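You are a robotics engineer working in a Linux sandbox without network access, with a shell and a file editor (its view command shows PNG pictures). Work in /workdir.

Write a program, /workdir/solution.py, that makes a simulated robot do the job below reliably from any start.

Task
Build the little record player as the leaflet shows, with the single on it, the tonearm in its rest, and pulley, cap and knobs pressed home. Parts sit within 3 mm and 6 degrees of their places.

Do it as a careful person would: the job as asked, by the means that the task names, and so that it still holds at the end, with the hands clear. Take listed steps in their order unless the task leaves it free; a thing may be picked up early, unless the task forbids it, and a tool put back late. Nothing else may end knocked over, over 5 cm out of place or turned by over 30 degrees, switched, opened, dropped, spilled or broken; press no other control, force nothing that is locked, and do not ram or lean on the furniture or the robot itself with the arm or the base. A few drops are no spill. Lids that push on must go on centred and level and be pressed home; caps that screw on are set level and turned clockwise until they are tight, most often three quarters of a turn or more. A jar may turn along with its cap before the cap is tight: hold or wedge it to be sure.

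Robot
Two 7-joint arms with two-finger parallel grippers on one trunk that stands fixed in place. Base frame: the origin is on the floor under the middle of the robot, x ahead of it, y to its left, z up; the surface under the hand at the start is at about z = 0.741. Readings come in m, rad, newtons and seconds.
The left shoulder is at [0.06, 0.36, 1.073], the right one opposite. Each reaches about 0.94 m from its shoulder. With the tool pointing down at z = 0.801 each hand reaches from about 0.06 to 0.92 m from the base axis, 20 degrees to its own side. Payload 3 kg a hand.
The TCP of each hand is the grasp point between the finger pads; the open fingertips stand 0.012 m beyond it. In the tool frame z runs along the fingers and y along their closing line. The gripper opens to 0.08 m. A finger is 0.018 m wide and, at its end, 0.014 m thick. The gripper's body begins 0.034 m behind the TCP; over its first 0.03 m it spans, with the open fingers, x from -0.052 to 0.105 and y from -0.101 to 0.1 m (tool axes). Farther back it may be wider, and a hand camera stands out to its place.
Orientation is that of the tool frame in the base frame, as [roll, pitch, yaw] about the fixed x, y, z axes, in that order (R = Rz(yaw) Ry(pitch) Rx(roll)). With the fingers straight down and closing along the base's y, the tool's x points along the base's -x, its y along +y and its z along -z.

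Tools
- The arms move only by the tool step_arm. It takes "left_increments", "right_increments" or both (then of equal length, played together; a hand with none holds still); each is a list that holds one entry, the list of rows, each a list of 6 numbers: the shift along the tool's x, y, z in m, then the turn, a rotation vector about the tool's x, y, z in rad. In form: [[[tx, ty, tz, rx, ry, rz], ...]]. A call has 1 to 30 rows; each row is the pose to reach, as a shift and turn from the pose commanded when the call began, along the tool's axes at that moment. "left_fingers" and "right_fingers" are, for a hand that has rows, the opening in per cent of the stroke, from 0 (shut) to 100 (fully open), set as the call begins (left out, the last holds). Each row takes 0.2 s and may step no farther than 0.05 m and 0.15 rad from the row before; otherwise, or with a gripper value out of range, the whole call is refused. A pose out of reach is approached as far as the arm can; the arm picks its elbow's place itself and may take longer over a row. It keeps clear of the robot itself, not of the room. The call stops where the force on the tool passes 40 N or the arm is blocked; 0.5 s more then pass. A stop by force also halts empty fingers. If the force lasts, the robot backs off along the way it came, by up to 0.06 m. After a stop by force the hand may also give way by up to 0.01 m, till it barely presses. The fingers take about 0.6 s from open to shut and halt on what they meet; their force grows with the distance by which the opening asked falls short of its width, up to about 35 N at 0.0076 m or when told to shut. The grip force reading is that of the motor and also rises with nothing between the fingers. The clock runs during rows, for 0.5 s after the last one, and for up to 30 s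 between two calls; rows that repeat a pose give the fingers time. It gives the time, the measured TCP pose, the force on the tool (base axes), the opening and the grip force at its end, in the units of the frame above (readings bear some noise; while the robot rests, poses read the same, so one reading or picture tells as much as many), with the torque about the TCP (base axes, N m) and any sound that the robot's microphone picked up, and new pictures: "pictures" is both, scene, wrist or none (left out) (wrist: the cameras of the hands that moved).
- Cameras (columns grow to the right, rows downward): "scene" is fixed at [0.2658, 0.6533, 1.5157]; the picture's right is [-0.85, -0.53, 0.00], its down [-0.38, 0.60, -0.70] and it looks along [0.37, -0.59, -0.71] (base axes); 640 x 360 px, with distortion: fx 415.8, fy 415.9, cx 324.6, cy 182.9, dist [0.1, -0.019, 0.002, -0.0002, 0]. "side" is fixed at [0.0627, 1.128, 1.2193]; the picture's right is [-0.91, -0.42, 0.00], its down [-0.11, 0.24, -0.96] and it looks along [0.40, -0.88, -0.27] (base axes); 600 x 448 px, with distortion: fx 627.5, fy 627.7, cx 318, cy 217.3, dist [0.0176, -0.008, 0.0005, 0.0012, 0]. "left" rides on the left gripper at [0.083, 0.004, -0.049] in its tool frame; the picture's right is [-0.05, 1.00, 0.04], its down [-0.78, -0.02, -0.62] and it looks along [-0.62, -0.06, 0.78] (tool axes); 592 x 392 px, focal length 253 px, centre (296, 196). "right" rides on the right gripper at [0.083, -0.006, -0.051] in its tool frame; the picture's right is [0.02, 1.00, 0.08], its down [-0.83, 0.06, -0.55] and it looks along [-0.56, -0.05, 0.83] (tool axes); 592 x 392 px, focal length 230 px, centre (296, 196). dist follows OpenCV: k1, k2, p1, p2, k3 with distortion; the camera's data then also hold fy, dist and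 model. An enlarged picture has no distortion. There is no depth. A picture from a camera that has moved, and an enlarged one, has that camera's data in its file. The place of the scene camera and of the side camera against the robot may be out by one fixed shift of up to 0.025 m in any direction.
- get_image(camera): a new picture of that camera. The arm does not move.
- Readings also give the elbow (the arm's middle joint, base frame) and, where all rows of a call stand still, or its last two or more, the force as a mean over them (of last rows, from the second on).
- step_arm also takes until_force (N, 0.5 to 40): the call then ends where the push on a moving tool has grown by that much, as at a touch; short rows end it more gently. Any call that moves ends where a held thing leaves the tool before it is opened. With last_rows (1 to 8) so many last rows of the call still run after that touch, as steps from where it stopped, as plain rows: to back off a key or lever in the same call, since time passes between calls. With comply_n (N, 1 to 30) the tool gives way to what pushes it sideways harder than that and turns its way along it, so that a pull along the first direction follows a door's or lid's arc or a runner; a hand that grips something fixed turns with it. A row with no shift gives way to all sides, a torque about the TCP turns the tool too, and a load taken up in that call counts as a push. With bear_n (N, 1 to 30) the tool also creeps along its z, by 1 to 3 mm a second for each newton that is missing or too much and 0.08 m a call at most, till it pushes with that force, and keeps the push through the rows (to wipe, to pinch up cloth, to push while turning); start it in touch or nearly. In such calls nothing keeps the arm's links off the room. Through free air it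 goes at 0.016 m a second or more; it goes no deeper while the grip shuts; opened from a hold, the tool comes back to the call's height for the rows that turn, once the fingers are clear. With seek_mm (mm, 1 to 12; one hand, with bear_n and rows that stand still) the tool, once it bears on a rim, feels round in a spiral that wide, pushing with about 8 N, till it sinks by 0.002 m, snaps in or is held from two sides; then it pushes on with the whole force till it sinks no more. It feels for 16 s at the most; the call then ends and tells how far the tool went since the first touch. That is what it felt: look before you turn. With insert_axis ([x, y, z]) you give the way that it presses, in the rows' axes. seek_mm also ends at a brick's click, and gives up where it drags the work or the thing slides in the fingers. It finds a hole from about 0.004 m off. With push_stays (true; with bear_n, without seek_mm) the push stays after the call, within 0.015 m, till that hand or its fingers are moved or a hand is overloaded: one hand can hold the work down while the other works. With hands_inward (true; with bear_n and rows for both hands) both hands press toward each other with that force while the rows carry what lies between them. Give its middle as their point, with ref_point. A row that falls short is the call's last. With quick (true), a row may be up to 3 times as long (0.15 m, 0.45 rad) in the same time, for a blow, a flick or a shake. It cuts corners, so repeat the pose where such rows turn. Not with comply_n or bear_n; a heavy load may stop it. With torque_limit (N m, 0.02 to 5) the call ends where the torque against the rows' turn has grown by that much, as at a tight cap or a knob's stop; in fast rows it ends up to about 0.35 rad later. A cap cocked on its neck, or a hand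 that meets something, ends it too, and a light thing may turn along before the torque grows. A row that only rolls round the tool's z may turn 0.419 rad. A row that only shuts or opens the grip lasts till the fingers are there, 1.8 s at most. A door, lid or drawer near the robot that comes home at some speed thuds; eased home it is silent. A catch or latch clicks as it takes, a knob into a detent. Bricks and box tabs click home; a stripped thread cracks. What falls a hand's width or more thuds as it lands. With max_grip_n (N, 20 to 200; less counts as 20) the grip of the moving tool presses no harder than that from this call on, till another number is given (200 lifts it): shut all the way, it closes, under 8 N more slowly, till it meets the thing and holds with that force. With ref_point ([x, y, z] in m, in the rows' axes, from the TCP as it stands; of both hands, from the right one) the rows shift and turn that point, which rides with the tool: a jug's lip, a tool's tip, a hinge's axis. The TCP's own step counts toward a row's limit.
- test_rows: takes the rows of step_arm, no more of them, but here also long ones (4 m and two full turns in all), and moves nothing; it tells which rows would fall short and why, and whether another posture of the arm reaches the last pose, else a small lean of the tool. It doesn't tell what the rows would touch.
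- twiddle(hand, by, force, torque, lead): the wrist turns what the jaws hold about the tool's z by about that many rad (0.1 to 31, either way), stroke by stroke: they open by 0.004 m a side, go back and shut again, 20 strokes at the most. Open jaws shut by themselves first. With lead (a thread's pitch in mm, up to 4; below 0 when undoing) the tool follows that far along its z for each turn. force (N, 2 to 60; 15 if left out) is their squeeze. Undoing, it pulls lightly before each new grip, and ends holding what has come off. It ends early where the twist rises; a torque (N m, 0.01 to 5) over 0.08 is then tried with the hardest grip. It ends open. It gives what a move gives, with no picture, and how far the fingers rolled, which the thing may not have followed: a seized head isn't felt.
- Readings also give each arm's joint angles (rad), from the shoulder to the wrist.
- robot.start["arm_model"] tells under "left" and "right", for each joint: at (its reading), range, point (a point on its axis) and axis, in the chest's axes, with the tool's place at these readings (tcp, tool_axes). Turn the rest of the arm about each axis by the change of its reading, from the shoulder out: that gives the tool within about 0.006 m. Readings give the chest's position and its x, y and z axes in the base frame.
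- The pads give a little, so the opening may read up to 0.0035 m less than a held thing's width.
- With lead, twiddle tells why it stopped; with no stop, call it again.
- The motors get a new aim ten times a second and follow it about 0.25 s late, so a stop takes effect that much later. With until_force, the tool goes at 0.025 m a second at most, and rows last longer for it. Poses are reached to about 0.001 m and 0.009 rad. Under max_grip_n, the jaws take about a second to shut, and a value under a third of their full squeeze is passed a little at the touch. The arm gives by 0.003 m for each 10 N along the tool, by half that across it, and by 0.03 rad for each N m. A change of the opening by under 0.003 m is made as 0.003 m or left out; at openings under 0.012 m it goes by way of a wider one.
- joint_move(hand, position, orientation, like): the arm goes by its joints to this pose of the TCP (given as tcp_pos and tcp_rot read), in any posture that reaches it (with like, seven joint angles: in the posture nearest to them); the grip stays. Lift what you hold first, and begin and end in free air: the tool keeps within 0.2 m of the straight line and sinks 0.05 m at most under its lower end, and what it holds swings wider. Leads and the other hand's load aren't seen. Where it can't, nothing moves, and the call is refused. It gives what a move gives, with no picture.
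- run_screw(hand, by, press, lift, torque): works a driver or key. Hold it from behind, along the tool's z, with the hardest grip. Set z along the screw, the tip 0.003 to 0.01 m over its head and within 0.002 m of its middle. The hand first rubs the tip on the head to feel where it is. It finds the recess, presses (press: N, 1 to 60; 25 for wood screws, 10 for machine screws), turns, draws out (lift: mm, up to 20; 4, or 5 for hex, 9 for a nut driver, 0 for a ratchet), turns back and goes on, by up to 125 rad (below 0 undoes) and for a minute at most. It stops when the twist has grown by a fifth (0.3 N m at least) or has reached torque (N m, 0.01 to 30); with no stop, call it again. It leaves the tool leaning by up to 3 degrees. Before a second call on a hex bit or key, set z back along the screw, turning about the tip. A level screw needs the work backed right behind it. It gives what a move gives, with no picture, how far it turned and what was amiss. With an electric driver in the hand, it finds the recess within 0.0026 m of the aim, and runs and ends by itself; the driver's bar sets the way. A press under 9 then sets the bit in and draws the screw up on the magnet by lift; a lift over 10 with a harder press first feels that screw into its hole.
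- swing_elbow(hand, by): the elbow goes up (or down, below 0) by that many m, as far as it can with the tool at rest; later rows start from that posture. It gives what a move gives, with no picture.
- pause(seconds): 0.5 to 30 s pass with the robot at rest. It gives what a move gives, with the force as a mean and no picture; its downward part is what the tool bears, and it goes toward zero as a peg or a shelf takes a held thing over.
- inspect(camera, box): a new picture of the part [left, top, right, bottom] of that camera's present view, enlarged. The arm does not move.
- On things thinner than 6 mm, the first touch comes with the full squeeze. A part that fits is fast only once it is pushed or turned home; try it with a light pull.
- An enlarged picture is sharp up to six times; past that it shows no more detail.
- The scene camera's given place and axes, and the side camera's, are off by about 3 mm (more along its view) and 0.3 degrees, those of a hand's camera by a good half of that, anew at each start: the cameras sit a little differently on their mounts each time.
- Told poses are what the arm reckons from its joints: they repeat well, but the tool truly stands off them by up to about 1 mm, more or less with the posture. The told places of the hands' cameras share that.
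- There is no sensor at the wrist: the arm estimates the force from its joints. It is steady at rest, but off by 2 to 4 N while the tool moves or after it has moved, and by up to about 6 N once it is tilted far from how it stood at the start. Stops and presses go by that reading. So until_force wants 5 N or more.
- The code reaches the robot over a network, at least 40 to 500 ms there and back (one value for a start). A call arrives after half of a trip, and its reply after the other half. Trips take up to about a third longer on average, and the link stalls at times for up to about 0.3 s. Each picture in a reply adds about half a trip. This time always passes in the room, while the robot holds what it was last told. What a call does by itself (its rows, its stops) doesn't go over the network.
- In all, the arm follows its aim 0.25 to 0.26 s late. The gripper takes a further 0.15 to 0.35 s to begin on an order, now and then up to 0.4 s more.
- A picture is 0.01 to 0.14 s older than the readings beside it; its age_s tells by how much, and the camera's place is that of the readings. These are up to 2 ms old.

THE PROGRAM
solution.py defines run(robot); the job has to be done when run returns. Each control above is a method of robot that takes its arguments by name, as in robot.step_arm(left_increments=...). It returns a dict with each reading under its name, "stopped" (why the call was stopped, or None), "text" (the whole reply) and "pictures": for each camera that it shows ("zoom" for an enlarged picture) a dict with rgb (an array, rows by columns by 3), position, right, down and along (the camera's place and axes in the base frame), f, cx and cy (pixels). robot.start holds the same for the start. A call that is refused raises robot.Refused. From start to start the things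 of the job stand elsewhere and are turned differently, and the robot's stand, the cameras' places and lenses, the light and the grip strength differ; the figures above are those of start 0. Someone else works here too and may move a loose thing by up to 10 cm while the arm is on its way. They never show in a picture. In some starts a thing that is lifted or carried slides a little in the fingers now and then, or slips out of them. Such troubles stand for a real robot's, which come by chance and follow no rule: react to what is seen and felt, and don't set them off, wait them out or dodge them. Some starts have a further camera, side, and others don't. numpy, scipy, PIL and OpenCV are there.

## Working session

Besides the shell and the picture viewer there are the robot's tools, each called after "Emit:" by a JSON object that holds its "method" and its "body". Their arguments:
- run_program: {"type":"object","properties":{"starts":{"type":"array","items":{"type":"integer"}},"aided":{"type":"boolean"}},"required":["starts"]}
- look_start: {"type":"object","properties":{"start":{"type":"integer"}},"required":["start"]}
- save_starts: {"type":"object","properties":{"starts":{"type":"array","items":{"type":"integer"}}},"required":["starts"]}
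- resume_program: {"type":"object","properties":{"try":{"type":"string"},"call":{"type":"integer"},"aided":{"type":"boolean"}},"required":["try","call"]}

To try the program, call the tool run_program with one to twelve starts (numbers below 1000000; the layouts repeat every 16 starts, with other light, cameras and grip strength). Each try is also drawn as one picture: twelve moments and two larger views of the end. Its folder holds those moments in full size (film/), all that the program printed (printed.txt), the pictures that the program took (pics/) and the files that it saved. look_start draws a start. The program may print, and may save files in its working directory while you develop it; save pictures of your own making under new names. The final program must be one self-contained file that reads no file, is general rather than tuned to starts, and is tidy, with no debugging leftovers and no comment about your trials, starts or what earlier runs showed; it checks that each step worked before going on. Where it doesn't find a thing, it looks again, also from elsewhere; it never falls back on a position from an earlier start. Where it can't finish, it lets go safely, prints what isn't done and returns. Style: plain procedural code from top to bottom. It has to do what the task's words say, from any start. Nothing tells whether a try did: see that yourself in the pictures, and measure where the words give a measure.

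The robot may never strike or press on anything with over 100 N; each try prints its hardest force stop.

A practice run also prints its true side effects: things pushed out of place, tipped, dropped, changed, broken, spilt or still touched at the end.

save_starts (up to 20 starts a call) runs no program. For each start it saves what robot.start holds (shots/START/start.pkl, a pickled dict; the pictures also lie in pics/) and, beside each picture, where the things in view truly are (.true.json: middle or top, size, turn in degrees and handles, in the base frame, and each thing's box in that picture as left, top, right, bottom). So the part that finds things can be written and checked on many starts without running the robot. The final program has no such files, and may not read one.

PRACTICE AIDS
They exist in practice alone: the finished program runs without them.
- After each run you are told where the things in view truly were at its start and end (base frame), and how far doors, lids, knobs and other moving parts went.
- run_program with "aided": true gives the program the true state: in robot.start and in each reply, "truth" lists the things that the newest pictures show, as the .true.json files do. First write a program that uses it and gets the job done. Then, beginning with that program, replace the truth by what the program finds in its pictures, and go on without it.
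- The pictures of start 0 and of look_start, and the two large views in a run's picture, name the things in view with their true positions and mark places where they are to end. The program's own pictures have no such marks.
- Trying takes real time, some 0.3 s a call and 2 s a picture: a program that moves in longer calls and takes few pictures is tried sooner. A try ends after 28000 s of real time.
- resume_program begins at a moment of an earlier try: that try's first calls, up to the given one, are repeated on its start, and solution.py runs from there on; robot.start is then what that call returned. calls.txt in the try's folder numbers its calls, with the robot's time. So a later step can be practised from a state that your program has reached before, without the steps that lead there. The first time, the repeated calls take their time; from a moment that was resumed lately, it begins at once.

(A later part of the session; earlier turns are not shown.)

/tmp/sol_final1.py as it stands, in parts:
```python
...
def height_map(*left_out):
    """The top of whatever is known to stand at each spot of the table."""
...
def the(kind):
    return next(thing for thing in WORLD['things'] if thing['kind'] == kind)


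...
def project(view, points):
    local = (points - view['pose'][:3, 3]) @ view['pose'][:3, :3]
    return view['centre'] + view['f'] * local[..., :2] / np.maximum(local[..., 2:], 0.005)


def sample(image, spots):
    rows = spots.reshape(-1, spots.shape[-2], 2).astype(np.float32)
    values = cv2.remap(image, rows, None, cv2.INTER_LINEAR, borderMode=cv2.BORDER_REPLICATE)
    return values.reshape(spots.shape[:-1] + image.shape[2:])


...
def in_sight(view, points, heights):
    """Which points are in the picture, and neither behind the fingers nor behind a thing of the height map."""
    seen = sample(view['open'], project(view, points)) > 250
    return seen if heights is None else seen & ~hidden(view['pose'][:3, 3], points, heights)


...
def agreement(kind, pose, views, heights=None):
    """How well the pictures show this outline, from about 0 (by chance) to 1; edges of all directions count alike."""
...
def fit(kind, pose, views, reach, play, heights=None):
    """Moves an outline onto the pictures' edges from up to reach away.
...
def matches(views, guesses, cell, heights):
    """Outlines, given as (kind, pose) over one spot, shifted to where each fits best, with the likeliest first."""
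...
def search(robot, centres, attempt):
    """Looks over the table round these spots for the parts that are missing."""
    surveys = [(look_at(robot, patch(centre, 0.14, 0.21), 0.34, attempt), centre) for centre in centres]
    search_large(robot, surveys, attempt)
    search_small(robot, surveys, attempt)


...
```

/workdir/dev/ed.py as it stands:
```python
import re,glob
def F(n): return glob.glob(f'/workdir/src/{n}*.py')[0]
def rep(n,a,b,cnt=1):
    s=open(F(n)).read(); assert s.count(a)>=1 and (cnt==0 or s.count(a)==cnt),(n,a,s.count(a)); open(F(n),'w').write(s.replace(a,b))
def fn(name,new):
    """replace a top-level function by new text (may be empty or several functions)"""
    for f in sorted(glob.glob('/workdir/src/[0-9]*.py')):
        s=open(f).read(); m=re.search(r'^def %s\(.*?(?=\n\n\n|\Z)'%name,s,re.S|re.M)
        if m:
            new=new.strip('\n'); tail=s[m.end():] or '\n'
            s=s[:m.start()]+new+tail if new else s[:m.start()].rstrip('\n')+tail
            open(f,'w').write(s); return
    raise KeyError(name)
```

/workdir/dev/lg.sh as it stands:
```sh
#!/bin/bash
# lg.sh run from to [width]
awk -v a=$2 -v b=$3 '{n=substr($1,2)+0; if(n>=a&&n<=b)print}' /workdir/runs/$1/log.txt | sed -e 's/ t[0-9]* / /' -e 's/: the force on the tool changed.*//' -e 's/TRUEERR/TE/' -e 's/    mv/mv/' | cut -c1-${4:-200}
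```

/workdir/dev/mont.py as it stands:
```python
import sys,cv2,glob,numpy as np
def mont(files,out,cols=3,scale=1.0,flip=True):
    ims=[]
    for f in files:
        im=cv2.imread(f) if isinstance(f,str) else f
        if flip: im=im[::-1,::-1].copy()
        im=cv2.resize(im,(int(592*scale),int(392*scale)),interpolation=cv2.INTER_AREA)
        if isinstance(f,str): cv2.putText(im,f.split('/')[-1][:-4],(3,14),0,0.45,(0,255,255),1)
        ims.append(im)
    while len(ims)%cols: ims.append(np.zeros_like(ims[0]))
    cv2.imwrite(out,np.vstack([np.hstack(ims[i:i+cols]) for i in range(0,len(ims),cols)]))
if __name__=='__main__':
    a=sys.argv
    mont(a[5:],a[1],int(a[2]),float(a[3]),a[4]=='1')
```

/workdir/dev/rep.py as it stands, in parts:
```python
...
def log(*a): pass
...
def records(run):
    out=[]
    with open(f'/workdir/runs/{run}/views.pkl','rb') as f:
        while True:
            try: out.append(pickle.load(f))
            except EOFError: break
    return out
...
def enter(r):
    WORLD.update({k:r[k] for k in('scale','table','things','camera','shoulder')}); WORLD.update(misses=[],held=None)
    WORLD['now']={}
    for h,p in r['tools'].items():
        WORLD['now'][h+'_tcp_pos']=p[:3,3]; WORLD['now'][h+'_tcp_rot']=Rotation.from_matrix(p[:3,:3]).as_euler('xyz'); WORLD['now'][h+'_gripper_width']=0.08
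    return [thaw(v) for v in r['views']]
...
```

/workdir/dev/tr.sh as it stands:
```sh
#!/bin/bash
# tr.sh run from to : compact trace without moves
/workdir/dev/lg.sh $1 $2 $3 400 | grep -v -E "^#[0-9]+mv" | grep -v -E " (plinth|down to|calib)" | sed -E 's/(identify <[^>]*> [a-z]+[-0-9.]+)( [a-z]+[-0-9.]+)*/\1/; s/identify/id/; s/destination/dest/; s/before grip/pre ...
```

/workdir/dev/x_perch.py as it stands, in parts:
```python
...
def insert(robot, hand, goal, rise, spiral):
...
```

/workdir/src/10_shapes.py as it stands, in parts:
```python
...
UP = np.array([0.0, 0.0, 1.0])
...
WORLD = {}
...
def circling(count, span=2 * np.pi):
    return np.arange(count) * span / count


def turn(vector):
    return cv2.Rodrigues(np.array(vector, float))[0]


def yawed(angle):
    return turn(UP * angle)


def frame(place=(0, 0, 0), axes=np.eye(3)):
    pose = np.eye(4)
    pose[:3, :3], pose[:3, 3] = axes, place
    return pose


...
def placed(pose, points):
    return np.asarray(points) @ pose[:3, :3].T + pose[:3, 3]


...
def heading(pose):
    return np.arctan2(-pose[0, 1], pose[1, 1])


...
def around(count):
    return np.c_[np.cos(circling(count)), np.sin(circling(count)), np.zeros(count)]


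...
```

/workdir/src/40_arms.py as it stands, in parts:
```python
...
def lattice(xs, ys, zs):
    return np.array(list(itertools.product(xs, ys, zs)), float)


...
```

```bash
cd /workdir && echo 93; dev/tr.sh 029_start93 459 520 110 | head -24; echo 94; dev/tr.sh 029_start94 483 700 120 | grep -v -E " (pre|==)" | head -60
```

```text
93
#459 DROPPED rest <604 -56.5 844 y57 t179>
#459 LOST <604 -56.5 844 y57 t179>
#466 id <593 -48.7 779 y-29 t4.3> rest-0.27 TE [19.9 3.3 -21] tilt 0
#470 id <597 -47.6 770 y-38 t4.6> rest-0.21 TE [23.8 4.4 -29.9] tilt 0
#470 SEARCH 1 0 ['rest']
#474 blob 1.92 <588 -53.6 764 y-0 t0.0>
#478 id <592 -69.0 759 y-121 t88.4> pill0.21 TE [-63.3 122 -7.2] tilt 0
#478 blob 1.92 <584 -70.1 764 y-0 t0.0>
#482 id <586 -59.4 748 y49 t88.8> weig0.20 TE [-63.1 240 -10.4] tilt 0
#482 blob 1.82 <557 34.9 764 y-0 t0.0>
#487 id <576 41.0 762 y-0 t0.4> pull0.25 TE [-236 75 -48.7] tilt 0
#487 blob 1.79 <581 36.4 764 y-0 t0.0>
#492 id <573 42.3 767 y180 t89.1> pull0.37 TE [-239 76.3 -43.4] tilt 0
#492 blob 1.78 <701 30.4 836 y-0 t0.0>
#496 id <706 33.9 818 y-0 t0.7> weig0.15 TE [56.6 333 59.5] tilt 0
#496 SEARCH 6 0 ['rest']
94
#483 DROPPED rest <531 -24.3 833 y95 t179>
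#483 LOST <531 -24.3 833 y95 t179>
#490 id <546 -26.9 786 y89 t2.0> rest-0.50 TE [52.3 11.1 -3.7] tilt 90
#494 id <510 -39.3 807 y-110 t91.4> rest-0.35 TE [16.9 -1.3 17.1] tilt 90
#497 UNTANGLE left [2.759, -0.717, -1.923, 2.096, -0.979, 1.03, -0.974]
#500 untangled [-0.171, -0.426, -0.3, 2.433, -0.138, 1.121, 0.115] <428 561 1093 y29 t179>
#502 id <549 -38.5 795 y99 t176> rest-0.45 TE [55.6 -0.5 5.7] tilt 90
#502 SEARCH 1 0 ['rest']
#506 blob 2.88 <494 -36.9 793 y-0 t0.0>
#510 id <494 -37.9 789 y-97 t89.9> rest0.79 TE [0.5 0.1 -0.2] tilt 90
#510 grip rest 19.7 right <494 -37.9 795 y83 t179> 0.0252
#518 held [0.9] change [-0.89 0.05 0.75] [-0.17 0.02 -0.64] TE [-0.9 0.5 -1.4] tilt 90
#518 dest 17.2 <455 -144 754 y90 t175> False
#520 held [0.93] change [-0.41 -0.1 0.11] [0.1 -0.03 0.19] TE [-0.3 0.5 -1.9] tilt 86
#520 dest 17.2 <455 -144 754 y90 t175> False
#529 id <455 -144 747 y-92 t88.3> rest0.63 TE [0.2 -0.4 -0.1] tilt 90
#529 grip rest 18.9 right <455 -144 752 y88 t179> 0.0252
#536 held [0.87] change [-1.02 0.47 1.03] [-0.2 -1.43 0.02] TE [-0.6 0.9 -1.8] tilt 90
#536 dest 17.3 <456 -144 754 y90 t175> False
#545 id <455 -143 747 y-92 t88.3> rest0.72 TE [-0.1 0.1 -0.1] tilt 90
#545 grip rest 18.9 right <455 -143 752 y88 t179> 0.0252
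#552 held [0.88] change [-1.11 0.11 0.82] [-0 -1.38 0.02] TE [-0.7 0.6 -1.4] tilt 90
#552 dest 17.3 <455 -144 754 y90 t175> False
#561 id <455 -143 747 y-90 t88.1> rest0.65 TE [-0.5 -0.3 -0.3] tilt 90
#561 grip rest 18.9 right <455 -143 752 y90 t179> 0.0252
#568 held [0.86] change [-1 0.05 0.52] [0.05 -1.67 0.12] TE [-0.1 0.2 -1.3] tilt 90
#568 dest 17 <455 -143 754 y90 t175> False
#577 id <455 -142 747 y-90 t88.2> rest0.74 TE [-0.3 0.3 -0.5] tilt 90
#577 grip rest 18.8 right <455 -142 752 y90 t179> 0.0252
#584 held [0.88] change [-1.33 0.82 0.45] [-0.23 -1.57 0.14] TE [-0.3 0.7 -1.3] tilt 90
#584 dest 17.2 <456 -144 754 y90 t175> False
#593 id <455 -144 747 y-88 t88.2> rest0.62 TE [-0.2 0.3 -0.3] tilt 90
#593 grip rest 18.8 left <455 -144 752 y-88 t179> 0.0252
#601 held [0.75] change [-0.56 -0.43 0.04] [0.05 0.21 0.33] TE [0.3 -0.5 -1.4] tilt 90
#601 dest 16.7 <455 -142 753 y-90 t177> False
#610 id <455 -143 747 y-89 t88.2> rest0.52 TE [-0.3 -0.3 -0.7] tilt 90
#614 id <455 -142 748 y-90 t89.6> rest0.74 TE [-0.5 0.2 0.1] tilt 90
#614 grip rest 19.5 left <455 -142 752 y-90 t179> 0.0252
#622 held [0.98] change [-0.47 -0.27 0.05] [-0.09 1.56 0.1] TE [0.1 -0.4 -0.7] tilt 90
#622 dest 17.1 <455 -143 752 y-90 t175> False
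#631 id <455 -142 747 y-89 t88.1> rest0.60 TE [-0.6 -0.4 -0.4] tilt 90
#631 grip rest 18.9 left <455 -142 752 y-89 t179> 0.0252
#639 held [0.73] change [-0.13 0.03 0.47] [-0.03 0.36 -0.51] TE [-0.1 0.1 -0.8] tilt 90
#639 dest 16.9 <455 -143 753 y-90 t177> False
#648 id <455 -143 747 y-90 t89.6> rest0.78 TE [-0.5 -0.3 -0.3] tilt 90
#648 grip rest 19.5 right <455 -143 752 y90 t179> 0.0252
#655 held [0.89] change [-0.7 -0.18 0.9] [-0.12 -0.34 -0.21] TE [-1 1.2 -1.8] tilt 90
#655 dest 17.2 <455 -144 754 y90 t175> False
#664 id <456 -144 747 y-89 t88.2> rest0.77 TE [-0.7 0.3 -0.1] tilt 90
#664 grip rest 18.8 left <456 -144 752 y-89 t179> 0.0252
#672 held [0.77] change [-0.69 -0.39 0.14] [-0 0.03 0.36] TE [0.3 -0.6 -1.1] tilt 90
#672 dest 16.6 <455 -143 753 y-90 t177> False
#681 id <455 -142 747 y-90 t88.6> rest0.79 TE [-0.8 -0.5 -0.5] tilt 90
#681 grip rest 19.1 right <455 -142 752 y90 t179> 0.0252
#688 held [0.9] change [-0.74 0.24 0.47] [-0.18 -1.3 0.13] TE [-0.5 0.4 -1.6] tilt 90
#688 dest 17.1 <456 -143 754 y90 t175> False
#692 FAILED rest <455 -144 748 y-90 t85.5>
#697 JUDGE rest [90.2 -110 -53.8] t90 y-12.0; pillar [264 -196 -43.1] t0 y0; tonearm [-140 -156 -59.9] t6 y74.0; cap [16
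```

```bash
cd /workdir && dev/tr.sh 029_start84 554 860 120 | grep -v -E " (pre|==|blob|leads)" | head -64
```

```text
#554 DROPPED tonearm <616 -49.3 863 y137 t171>
#554 LOST <616 -49.3 863 y137 t171>
#561 id <596 -42.0 820 y-112 t162> tone0.29 TE [-3.1 2.9 9] tilt 156
#565 id <653 -77.5 865 y-130 t6.1> tone0.15 TE [54.8 -25.7 79.4] tilt 156
#570 id <629 -69.1 792 y-118 t103> tone0.27 TE [28.7 -19.4 0.3] tilt 156
#574 id <598 -42.7 817 y-112 t163> tone0.22 TE [-2.3 2.1 8] tilt 156
#574 SEARCH 1 0 ['tonearm']
#582 id <461 0.6 776 y179 t73.3> tone0.33 TE [-90.8 73.1 -32.9] tilt 156
#586 id <467 -14.7 756 y178 t75.7> tone0.36 TE [-84.7 59.8 -35.2] tilt 156
#590 id <467 -64.5 781 y179 t89.6> tone0.29 TE [-84.3 9.5 -20.4] tilt 156
#594 id <581 -51.0 754 y-174 t73.3> tone0.43 TE [22.4 17.2 -13.9] tilt 156
#599 id <565 -133 778 y179 t62.0> tone0.17 TE [6.6 -58.6 -12.8] tilt 156
#603 id <453 -285 792 y178 t96.4> tone0.41 TE [-102 -214 -17.8] tilt 156
#607 id <462 -345 754 y179 t102> tone0.37 TE [-87.6 -271 -35.5] tilt 156
#607 SEARCH 6 0 ['tonearm']
#618 UNTANGLE left [1.536, 0.311, -1.103, 1.944, 0.274, 0.962, 0.323]
#621 untangled [-0.173, -0.426, -0.297, 2.433, -0.138, 1.121, 0.115] <428 561 1093 y29 t179>
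#640 id <551 -158 807 y102 t111> tone0.17 TE [44.3 -132 -9.5] tilt 156
#645 id <447 98.2 811 y176 t106> tone0.42 TE [-105 170 0.9] tilt 156
#650 id <481 62.5 838 y179 t100> tone0.42 TE [-68.8 137 50.5] tilt 156
#656 id <453 -78.9 798 y1 t74.6> tone0.41 TE [-96.2 -110 -5.6] tilt 156
#660 id <461 -40.6 829 y-1 t90.0> tone0.24 TE [-97.4 -66.5 9.7] tilt 156
#665 id <459 267 795 y2 t74.8> tone0.39 TE [-89.8 236 -9.7] tilt 156
#669 id <471 335 786 y-0 t89.0> tone0.26 TE [-81.1 306 -26.8] tilt 156
#669 SEARCH 6 1 ['tonearm']
#700 id <785 -247 774 y-172 t102> tone0.42 TE [228 -179 -43.4] tilt 156
#704 id <789 -300 784 y-167 t89.9> tone0.50 TE [222 -241 -45.3] tilt 156
#708 id <781 -280 764 y180 t81.0> tone0.30 TE [223 -207 -34.9] tilt 156
#712 id <778 16.9 797 y1 t95.3> tone0.25 TE [227 -13.7 -10.9] tilt 156
#716 id <772 -125 719 y6 t76.3> tone0.51 TE [220 -152 -49.9] tilt 156
#720 id <770 -124 718 y4 t72.8> tone0.49 TE [218 -153 -55.6] tilt 156
#720 grip tonearm 90
#720 grip tonearm 90
#724 id <784 -55.9 764 y-1 t77.6> tone0.30 TE [227 -88.3 -25.5] tilt 156
#728 id <771 -126 718 y3 t73.2> tone0.48 TE [218 -157 -58.4] tilt 156
#733 id <780 -292 748 y175 t54.4> tone0.41 TE [230 -218 -45.7] tilt 156
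#737 id <765 -334 768 y180 t55.7> tone0.22 TE [211 -260 -19.5] tilt 156
#741 id <787 -15.0 754 y-1 t85.3> tone0.25 TE [230 -47.3 -33.4] tilt 156
#741 SEARCH 1 0 ['tonearm']
#749 id <658 -160 768 y105 t8.9> tone0.18 TE [153 -122 -17] tilt 156
#754 id <773 140 787 y-1 t98.6> tone0.23 TE [215 110 6.9] tilt 156
#759 id <560 -155 798 y102 t113> tone0.22 TE [54.2 -129 -17.1] tilt 156
#763 id <780 134 807 y-0 t88.0> tone0.56 TE [229 106 -6.6] tilt 156
#770 id <796 191 795 y-12 t76.4> tone0.55 TE [231 167 -25.4] tilt 156
#770 grip tonearm 20.1 left <796 187 800 y-115 t146> 0.0306
#776 id <773 133 715 y174 t115> tone0.51 TE [229 203 -58.2] tilt 156
#780 id <786 86.0 763 y180 t77.4> tone0.31 TE [228 160 -35.1] tilt 156
#784 id <786 303 748 y-1 t81.3> tone0.32 TE [234 271 -49.7] tilt 156
#788 id <756 -20.4 841 y166 t61.4> tone0.36 TE [214 48.8 26.9] tilt 156
#793 id <774 87.9 870 y-1 t86.6> tone0.51 TE [222 55.4 79.4] tilt 156
#797 id <781 -14.6 770 y179 t90.3> tone0.56 TE [230 58.5 -35.8] tilt 156
#804 id <776 -53.2 772 y179 t90.9> tone0.68 TE [225 20.3 -10.9] tilt 156
#804 grip tonearm 90
#804 grip tonearm 90
#808 id <770 -94.0 778 y178 t90.0> tone0.44 TE [214 -19.5 -12.1] tilt 156
#813 id <799 -160 824 y151 t46.4> tone0.35 TE [267 -94 11.2] tilt 156
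#818 id <778 117 804 y-1 t103> tone0.64 TE [219 89.5 -10.7] tilt 156
#825 id <796 173 800 y-11 t113> tone0.53 TE [234 156 -30.5] tilt 156
#825 grip tonearm 26.7 left <796 170 804 y82 t176> 0.0306
#833 id <809 220 828 y-10 t73.5> tone0.46 TE [245 192 15.2] tilt 156
#837 id <774 237 808 y8 t63.9> tone0.25 TE [232 209 -2.9] tilt 156
#841 id <743 245 826 y17 t60.9> tone0.30 TE [207 224 5.1] tilt 156
#846 id <775 -15.5 805 y-179 t88.5> tone0.77 TE [217 53.4 -12.7] tilt 156
#850 id <775 -88.8 788 y178 t86.7> tone0.55 TE [224 -16.3 -20.2] tilt 156
```

```bash
cd /workdir && R=runs/029_start84 && python dev/mont.py view/m.png 3 0.75 1 $R/o561_*tonearm0.jpg $R/o561_*tonearm1.jpg $R/o565_*tonearm0.jpg $R/o570_*tonearm0.jpg $R/o574_*tonearm0.jpg $R/o846_*tonearm0.jpg; cat dev/t_wide.py; cat dev/t_plan.py | head -20
```

```text
"""re-run identify for a kind on logged pictures, from the pose that was expected then"""
from rep import *
import off,re,time
for n in ('log','dev_draw','dev_error'): setattr(off,n,globals()[n])
for a in sys.argv[1:]:
    run,calls=a.split(':'); R=records(run)
    for call in map(int,calls.split(',')):
        r=[r for r in R if r['call']==call and r['tag']=='id'][0]; views=enter(r); kind,pose=r['items'][0]
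        l=[l for l in open(f'/workdir/runs/{run}/log.txt') if l.startswith(f'#{call} ') and ' identify ' in l][0]
        m=re.search(r'TRUEERR \[(.*?)\] tilt (\d+)',l); c=np.array([5,-56.2,3])*WORLD['scale']*(kind=='tonearm'); true=placed(pose,c)-np.array(m[1].split(),float)/1000
        th=[t for t in WORLD['things'] if t['kind']==kind]; heights=height_map(*th,the('board')); t=time.time()
        sc,k,p=identify(views,th[0]['pose'],[kind],heights)
        P(run,call,'spot off',((placed(th[0]['pose'],c)-true)*1000).round(),'->',round(sc,2),p,((placed(p,c)-true)*1000).round(),'T',m[2],round(time.time()-t))
from rep import *
import off
for n in ('log','dev_draw','dev_error'): setattr(off,n,globals()[n])
def state(run,kind,idx=-1):
    R=[r for r in records(run) if r['tag']=='id' and r['items'][0][0]==kind][idx]
    enter(R)
    th=[t for t in WORLD['things'] if t['kind']==kind and 'seat' in t and not t.get('mounted')][0]
    th['pose']=R['items'][0][1]
    return th
if __name__=='__main__':
  for s,kind in [(a,sys.argv[1]) for a in sys.argv[2:]]:
    th=state(s if '_' in s else f'012_start{s}',kind)
    maps=room(th); spots=free_spots(th,maps[0])
    P('---',s,th['pose'],'seat',seat_of(th),'spots',np.array([c for c,_ in spots]))
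    G=sorted(grips(th,maps),key=first)
    P('n',len(G))
    seen=set()
    for c,h,g,w in G:
        key=(h,round(heading(g),1))
        if key in seen or len(seen)>3: continue
```

View /workdir/view/m.png

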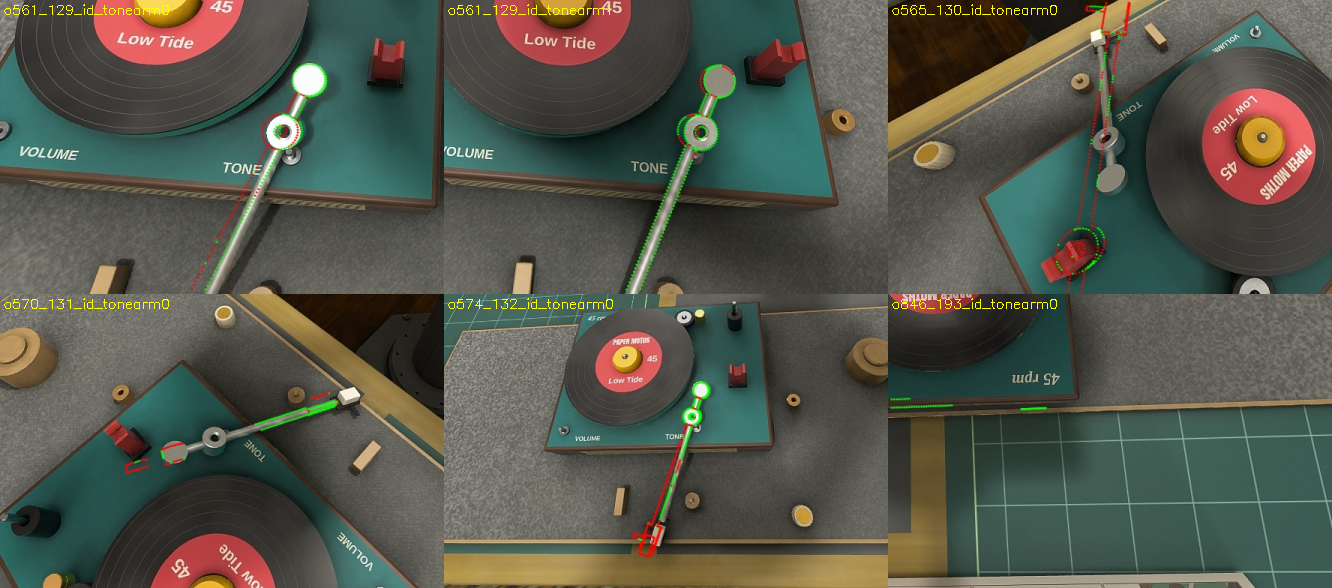

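```bash
cd /workdir && python - <<'EOF'
import sys; sys.path.insert(0,'/workdir/dev')
from ed import *
fn('tumbled','''
def tumbled(views, spot, kind, heights):
    """The likeliest poses of a large part that may have fallen: its axis is sought, its turn, and its axis again."""
    middle = frame([0, -0.06 * (kind == 'tonearm'), 0])
    if kind == 'tonearm':
        axes = [(0, a, (tip, 0, 0)) for a in np.linspace(-0.6, 0.6, 41) for tip in np.linspace(-0.5, 0.5, 13)]
        turns = [(0, a, (0, roll, 0)) for a in circling(2) for roll in circling(24)]
        finer = [(0, a, (tip, 0, 0)) for a in np.linspace(-0.1, 0.1, 13) for tip in np.linspace(-0.18, 0.18, 13)]
    else:
        tips = np.vstack([0.11 * k * around(1 + 5 * k) for k in range(6)])
        axes = [(rise, 0, tip) for rise in (0, -0.026, -0.013, 0.013, 0.026) for tip in tips]
        turns = [(0, a, (0, 0, 0)) for a in circling(30, 2 * np.pi / 3)]
        finer = [(0, 0, tip / 4) for tip in tips]
    poses = [frame(placed(spot, middle[:3, 3]), yawed(heading(spot))) @ np.linalg.inv(middle)]
    for changes, cell in ((axes, 0.0025), (turns, 0.0018), (finer, 0.0012)):
        guesses = [(kind, poses[0] @ middle @ frame(rise * UP, yawed(a) @ turn(tip)) @ np.linalg.inv(middle))
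                   for rise, a, tip in changes]
        poses[1:] = [fit(kind, pose, views, 0.005, (0.006,) * 3 + (0.1,) * 3, heights)
                     for _, pose in matches(views, guesses, cell, None)[:8]]
        poses.sort(key=lambda pose: -agreement(kind, pose, views, heights))
    return poses[:2]
''')
EOF
cd dev && python t_wide.py 029_start84:561,565,570,574; grep -h "TRUEERR" ../runs/025_start*/log.txt | grep " identify " | grep " tone0" | wc -l; for f in ../runs/025_start*/log.txt ../runs/029_start*/log.txt; do python - $f <<'EOF'
import sys,re
L=open(sys.argv[1]).read().split('\n')
for i,l in enumerate(L):
    m=re.search('DROPPED (tonearm)',l)
    if m:
        x=[x for x in L[i:] if ' identify ' in x][:2]
        print(sys.argv[1].split('/')[2],' | '.join(re.sub(r'(#\d+).*?> (\S+).*TRUEERR',r'\1 \2',y) for y in x))
EOF
done
```

```text
029_start84 561 spot off [38 -12 49] -> 0.45 <598.3 -43.4 816.5 y-111.1 t156.5> [-0 -0 0] T 156 13
029_start84 565 spot off [38 -12 49] -> 0.15 <653.2 -77.5 865.3 y-130.4 t6.0> [55 -26 79] T 156 14
029_start84 570 spot off [38 -12 49] -> 0.12 <607.5 -57.5 823.8 y-129.8 t6.2> [9 -6 37] T 156 12
029_start84 574 spot off [38 -12 49] -> 0.52 <599.3 -43.7 816.4 y-111.0 t156.0> [1 -1 -0] T 156 12
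134
025_start32 #834 tone0.76 [0.5 0.7 -1.1] tilt 2 | #838 tone0.71 [0.4 0.6 -0.4] tilt 2
025_start33 #599 tone0.35 [4.9 9.9 1] tilt 21 | #603 tone0.20 [2 7.1 25.5] tilt 21
025_start34 #648 tone0.70 [-0 -0.2 0.4] tilt 7 | #652 tone0.72 [-0 -0.2 0] tilt 7
025_start36 #652 tone0.31 [1.2 -0.6 19.3] tilt 2 | #656 tone0.40 [4.7 2 28.4] tilt 2
025_start37 #555 tone0.36 [-44.4 10.7 6.3] tilt 90 | #559 tone0.35 [3 -2.6 -1.9] tilt 90
025_start38 #518 tone0.30 [48.9 -54.4 19.4] tilt 8 | #522 tone0.16 [-56.3 36.6 9.5] tilt 8
025_start39 #609 tone0.23 [154 -9.7 12.8] tilt 152 | #613 tone0.13 [-1.4 29 41.9] tilt 152
025_start41 #653 tone0.19 [0.3 0.9 -6.9] tilt 52 | #657 tone0.20 [-17.8 4.2 -0.3] tilt 52
025_start42 #744 tone0.19 [2 -57.7 56.9] tilt 1 | #748 tone0.07 [61.6 -38 71.7] tilt 1
029_start84 #561 tone0.29 [-3.1 2.9 9] tilt 156 | #565 tone0.15 [54.8 -25.7 79.4] tilt 156
029_start85 #568 tone0.54 [0.2 0.4 -0.5] tilt 149 | #572 tone0.55 [0.4 0.2 -0.1] tilt 149
029_start86 #447 tone0.67 [0.3 0.8 -0.7] tilt 8 | #451 tone0.71 [0.1 0.7 0.5] tilt 8
029_start91 #433 tone0.31 [32.6 27.3 27.4] tilt 6 | #438 tone0.38 [41.6 20.4 43.9] tilt 6
```

```bash
cd /workdir/dev && (python t_wide.py 025_start33:599,603 025_start36:652,656 025_start37:555,559 025_start38:518,522 > /tmp/a.txt &  python t_wide.py 025_start39:609,613 025_start41:653,657 025_start42:744,748 029_start91:433,438 > /tmp/b.txt; wait); cat /tmp/a.txt /tmp/b.txt; cd ..; dev/tr.sh 029_start91 428 470 120 | grep -v -E " (pre|==|blob|leads)" | head -12
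```

```text
025_start33 599 spot off [36 -21 43] -> 0.43 <549.6 87.3 810.1 y-123.8 t160.6> [6 9 -4] T 21 12
025_start33 603 spot off [36 -21 43] -> 0.32 <549.4 87.3 810.1 y-124.0 t160.9> [6 9 -2] T 21 13
025_start36 652 spot off [25 -21 48] -> 0.67 <676.2 -79.6 805.8 y-116.2 t2.9> [-1 -0 0] T 2 13
025_start36 656 spot off [25 -21 48] -> 0.18 <677.8 -78.5 817.1 y-119.1 t162.1> [7 11 22] T 2 15
025_start37 555 spot off [10 -40 46] -> 0.55 <645.8 -288.1 803.1 y-111.5 t91.6> [-0 -0 -1] T 90 13
025_start37 559 spot off [10 -40 46] -> 0.62 <646.1 -287.9 803.1 y-111.5 t92.7> [-0 -0 -1] T 90 13
025_start38 518 spot off [11 -2 35] -> 0.72 <492.2 -101.4 756.0 y-167.0 t8.5> [-0 0 -0] T 8 15
025_start38 522 spot off [11 -2 35] -> 0.7 <491.7 -101.4 756.7 y-167.0 t7.9> [-1 0 0] T 8 15
025_start39 609 spot off [68 5 58] -> 0.23 <693.1 19.4 747.0 y-101.3 t64.4> [171 -2 6] T 152 12
025_start39 613 spot off [68 5 58] -> 0.08 <623.8 -5.5 822.3 y-138.1 t9.7> [104 0 44] T 152 13
025_start41 653 spot off [40 -38 -1] -> 0.38 <487.8 27.5 799.3 y70.8 t89.4> [-9 6 -11] T 52 13
025_start41 657 spot off [40 -38 -1] -> 0.23 <597.0 -9.5 804.5 y-108.4 t129.7> [1 1 -11] T 52 14
025_start42 744 spot off [26 -16 76] -> 0.52 <463.5 -43.7 832.6 y-11.0 t76.3> [43 66 45] T 1 14
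025_start42 748 spot off [26 -16 76] -> 0.23 <344.8 -347.8 770.5 y177.8 t120.2> [-64 -141 7] T 1 14
029_start91 433 spot off [27 -26 55] -> 0.41 <543.9 89.2 816.5 y4.1 t57.5> [35 31 30] T 6 14
029_start91 438 spot off [27 -26 55] -> 0.29 <552.0 77.9 827.1 y-2.3 t88.8> [29 20 41] T 6 14
#433 id <545 87.3 809 y2 t87.7> tone0.31 TE [32.6 27.3 27.4] tilt 6
#438 id <554 -17.6 775 y178 t91.4> tone0.38 TE [41.6 20.4 43.9] tilt 6
#443 id <577 -56.8 835 y-166 t112> tone0.15 TE [51.8 -14 50.7] tilt 6
#447 id <529 61.2 774 y-18 t9.8> tone0.36 TE [0.1 -0.1 22.8] tilt 6
#451 id <530 61.9 765 y-18 t5.6> tone0.71 TE [-0.3 -0.3 -0] tilt 6
#451 grip tonearm 14.5 left <514 14.9 765 y-110 t160> 0.0205
#458 held [0.78] change [-0.05 2 -0.25] [0.62 0.17 0.14] TE [-0.3 0.2 0.2] tilt 6
#458 dest 2.89 <664 -124 827 y177 t160> True
#460 held [0.69] change [0.27 -0.64 0.06] [0.2 0.05 -0.12] TE [0.7 0.1 0.9] tilt 0
#460 dest 2.12 <664 -124 827 y177 t160> True
#467 UNTANGLE right [1.578, 0.707, -2.227, 2.402, 0.567, 1.267, -0.476]
#470 untangled [-0.197, -0.422, -0.276, 2.431, -0.129, 1.122, 0.106] <428 -561 1093 y-29 t179>
```

```bash
cd /workdir && python - <<'EOF'
import sys; sys.path.insert(0,'/workdir/dev')
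from ed import *
rep('60',"axes = [(0, a, (tip, 0, 0)) for a in np.linspace(-0.6, 0.6, 41)","axes = [(-0.03, a, (tip, 0, 0)) for a in np.linspace(-0.6, 0.6, 41)")
rep('60',"((axes, 0.0025), (turns, 0.0018), (finer, 0.0012))","((axes, 0.0025), (turns, 0.0018), (finer, 0.0012), (turns, 0.0012))")
EOF
cat > /tmp/tw.sh <<'EOF'
cd /workdir/dev; (python t_wide.py 025_start33:599,603 025_start36:652,656 025_start37:555,559 025_start38:518,522 029_start84:561,565 > /tmp/a.txt &  python t_wide.py 025_start39:609,613 025_start41:653,657 025_start42:744,748 029_start91:433,438 029_start84:570,574 > /tmp/b.txt; wait); cat /tmp/a.txt /tmp/b.txt | sed -E 's/spot off \[[^]]*\] ->//; s/<.* t/t/; s/_start/_/' | paste - -
EOF
bash /tmp/tw.sh
```

```text
025_33 599  0.43 t160.6> [6 9 -4] T 21 14	025_33 603  0.64 t20.7> [-1 -0 -0] T 21 15
025_36 652  0.67 t2.7> [-1 -0 0] T 2 15	025_36 656  0.68 t2.1> [-1 0 -0] T 2 15
025_37 555  0.55 t91.6> [-0 -0 -1] T 90 15	025_37 559  0.47 t8.7> [-2 -10 -14] T 90 15
025_38 518  0.72 t8.5> [-0 0 -0] T 8 16	025_38 522  0.7 t7.9> [-1 0 0] T 8 16
029_84 561  0.45 t156.5> [-0 -0 0] T 156 14	029_84 565  0.15 t6.0> [55 -26 79] T 156 15
025_39 609  0.38 t153.7> [0 0 0] T 152 14	025_39 613  0.2 t84.9> [168 2 35] T 152 15
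025_41 653  0.6 t51.2> [-1 -1 0] T 52 15	025_41 657  0.57 t50.0> [-0 -1 -0] T 52 15
025_42 744  0.4 t83.1> [41 50 32] T 1 15	025_42 748  0.23 t80.2> [3 -25 9] T 1 15
029_91 433  0.74 t5.3> [-0 -0 0] T 6 15	029_91 438  0.68 t5.3> [-0 0 0] T 6 16
029_84 570  0.44 t69.8> [28 -31 -13] T 156 15	029_84 574  0.52 t156.0> [1 -1 -0] T 156 14
```

```bash
cd /workdir/dev && cat > t_rod.py <<'EOF'
from rep import *
import re
T=[];Fa=[]
for d in sorted(glob.glob('/workdir/runs/02[5689]_start*')):
    run=d.split('/')[-1]; L={int(l.split()[0][1:]):l for l in open(d+'/log.txt') if ' identify ' in l and 'TRUEERR' in l}
    for r in records(run):
        if r['tag']!='id' or r['items'][0][0]!='tonearm' or r['call'] not in L: continue
        l=L[r['call']]; sc=float(re.search(r'tone([-0-9.]+)',l)[1]); e=np.linalg.norm(np.array(re.search(r'TRUEERR \[(.*?)\]',l)[1].split(),float))
        if sc<0.35 or 3<e<30: continue
        views=enter(r); pose=r['items'][0][1]
        pts=placed(pose,WORLD['scale']*lattice((-1,0,1),range(-120,-12,4),(-1,0,1)))
        th=[t for t in WORLD['things'] if t['kind']=='tonearm']; h=height_map(*th,the('board'))
        tones=np.vstack([(sample(v['rgb'],project(v,pts))[in_sight(v,pts,h)]+1.0)/WORLD['camera'][v['hand']]['grey'] for v in views])
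        if len(tones)<10: continue
        a,b,c=np.log(np.median(tones,0)); (T if e<3 else Fa).append((max(a,b,c),a-b,b-c,sc))
T=np.array(T); print(len(T)); print(np.percentile(T,[0,1,5,50,95,99,100],axis=0).round(2))
print(' '.join('[%.2f %.2f %.2f|%.2f]'%tuple(x) for x in Fa))
EOF
python t_rod.py
```

```text
178
[[ 0.3  -0.12 -0.16  0.42]
 [ 0.38 -0.11 -0.13  0.47]
 [ 0.45 -0.06 -0.08  0.55]
 [ 0.69 -0.03 -0.03  0.7 ]
 [ 0.88  0.   -0.01  0.75]
 [ 0.93  0.01  0.    0.77]
 [ 1.    0.01  0.    0.78]]
[0.25 -0.26 -0.02|0.36] [0.28 0.14 0.21|0.35] [-0.92 -0.37 0.18|0.42] [0.24 0.17 0.22|0.48] [0.24 0.15 0.24|0.72] [-0.65 -0.03 0.16|0.42] [-0.65 -0.25 0.09|0.44] [-0.51 -0.02 -0.05|0.46] [0.20 -0.01 -0.03|0.44] [-0.40 -0.44 0.09|0.35] [0.13 0.19 0.26|0.50] [0.14 0.19 0.26|0.69] [-1.15 0.06 0.19|0.60] [-0.32 -0.00 0.39|0.36] [0.03 0.31 0.24|0.43] [-0.04 -0.04 -0.02|0.41] [-0.83 -0.02 0.08|0.37] [-0.15 -0.36 0.07|0.42] [-0.07 -0.37 0.05|0.42] [-0.32 -0.01 -0.02|0.41] [-0.43 -0.18 0.07|0.39] [0.36 0.18 0.33|0.42] [0.38 0.19 0.36|0.50] [0.34 0.18 0.33|0.51] [0.49 0.19 0.37|0.49] [0.47 0.17 0.33|0.48] [-0.05 0.00 0.03|0.41] [0.12 0.13 0.26|0.56] [0.54 0.17 0.30|0.55] [0.60 0.16 0.31|0.51] [0.13 0.05 0.37|0.36] [-0.25 0.18 0.12|0.51] [0.16 0.17 0.26|0.56] [-0.49 -0.01 -0.01|0.68] [-0.10 0.16 0.09|0.44] [0.09 -0.04 -0.02|0.35] [-0.55 -0.01 -0.00|0.64] [0.34 0.18 0.29|0.53] [0.21 0.21 0.37|0.46] [-0.34 0.20 0.20|0.77] [-0.51 0.05 0.09|0.55] [0.31 -0.70 -0.05|0.38]
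```

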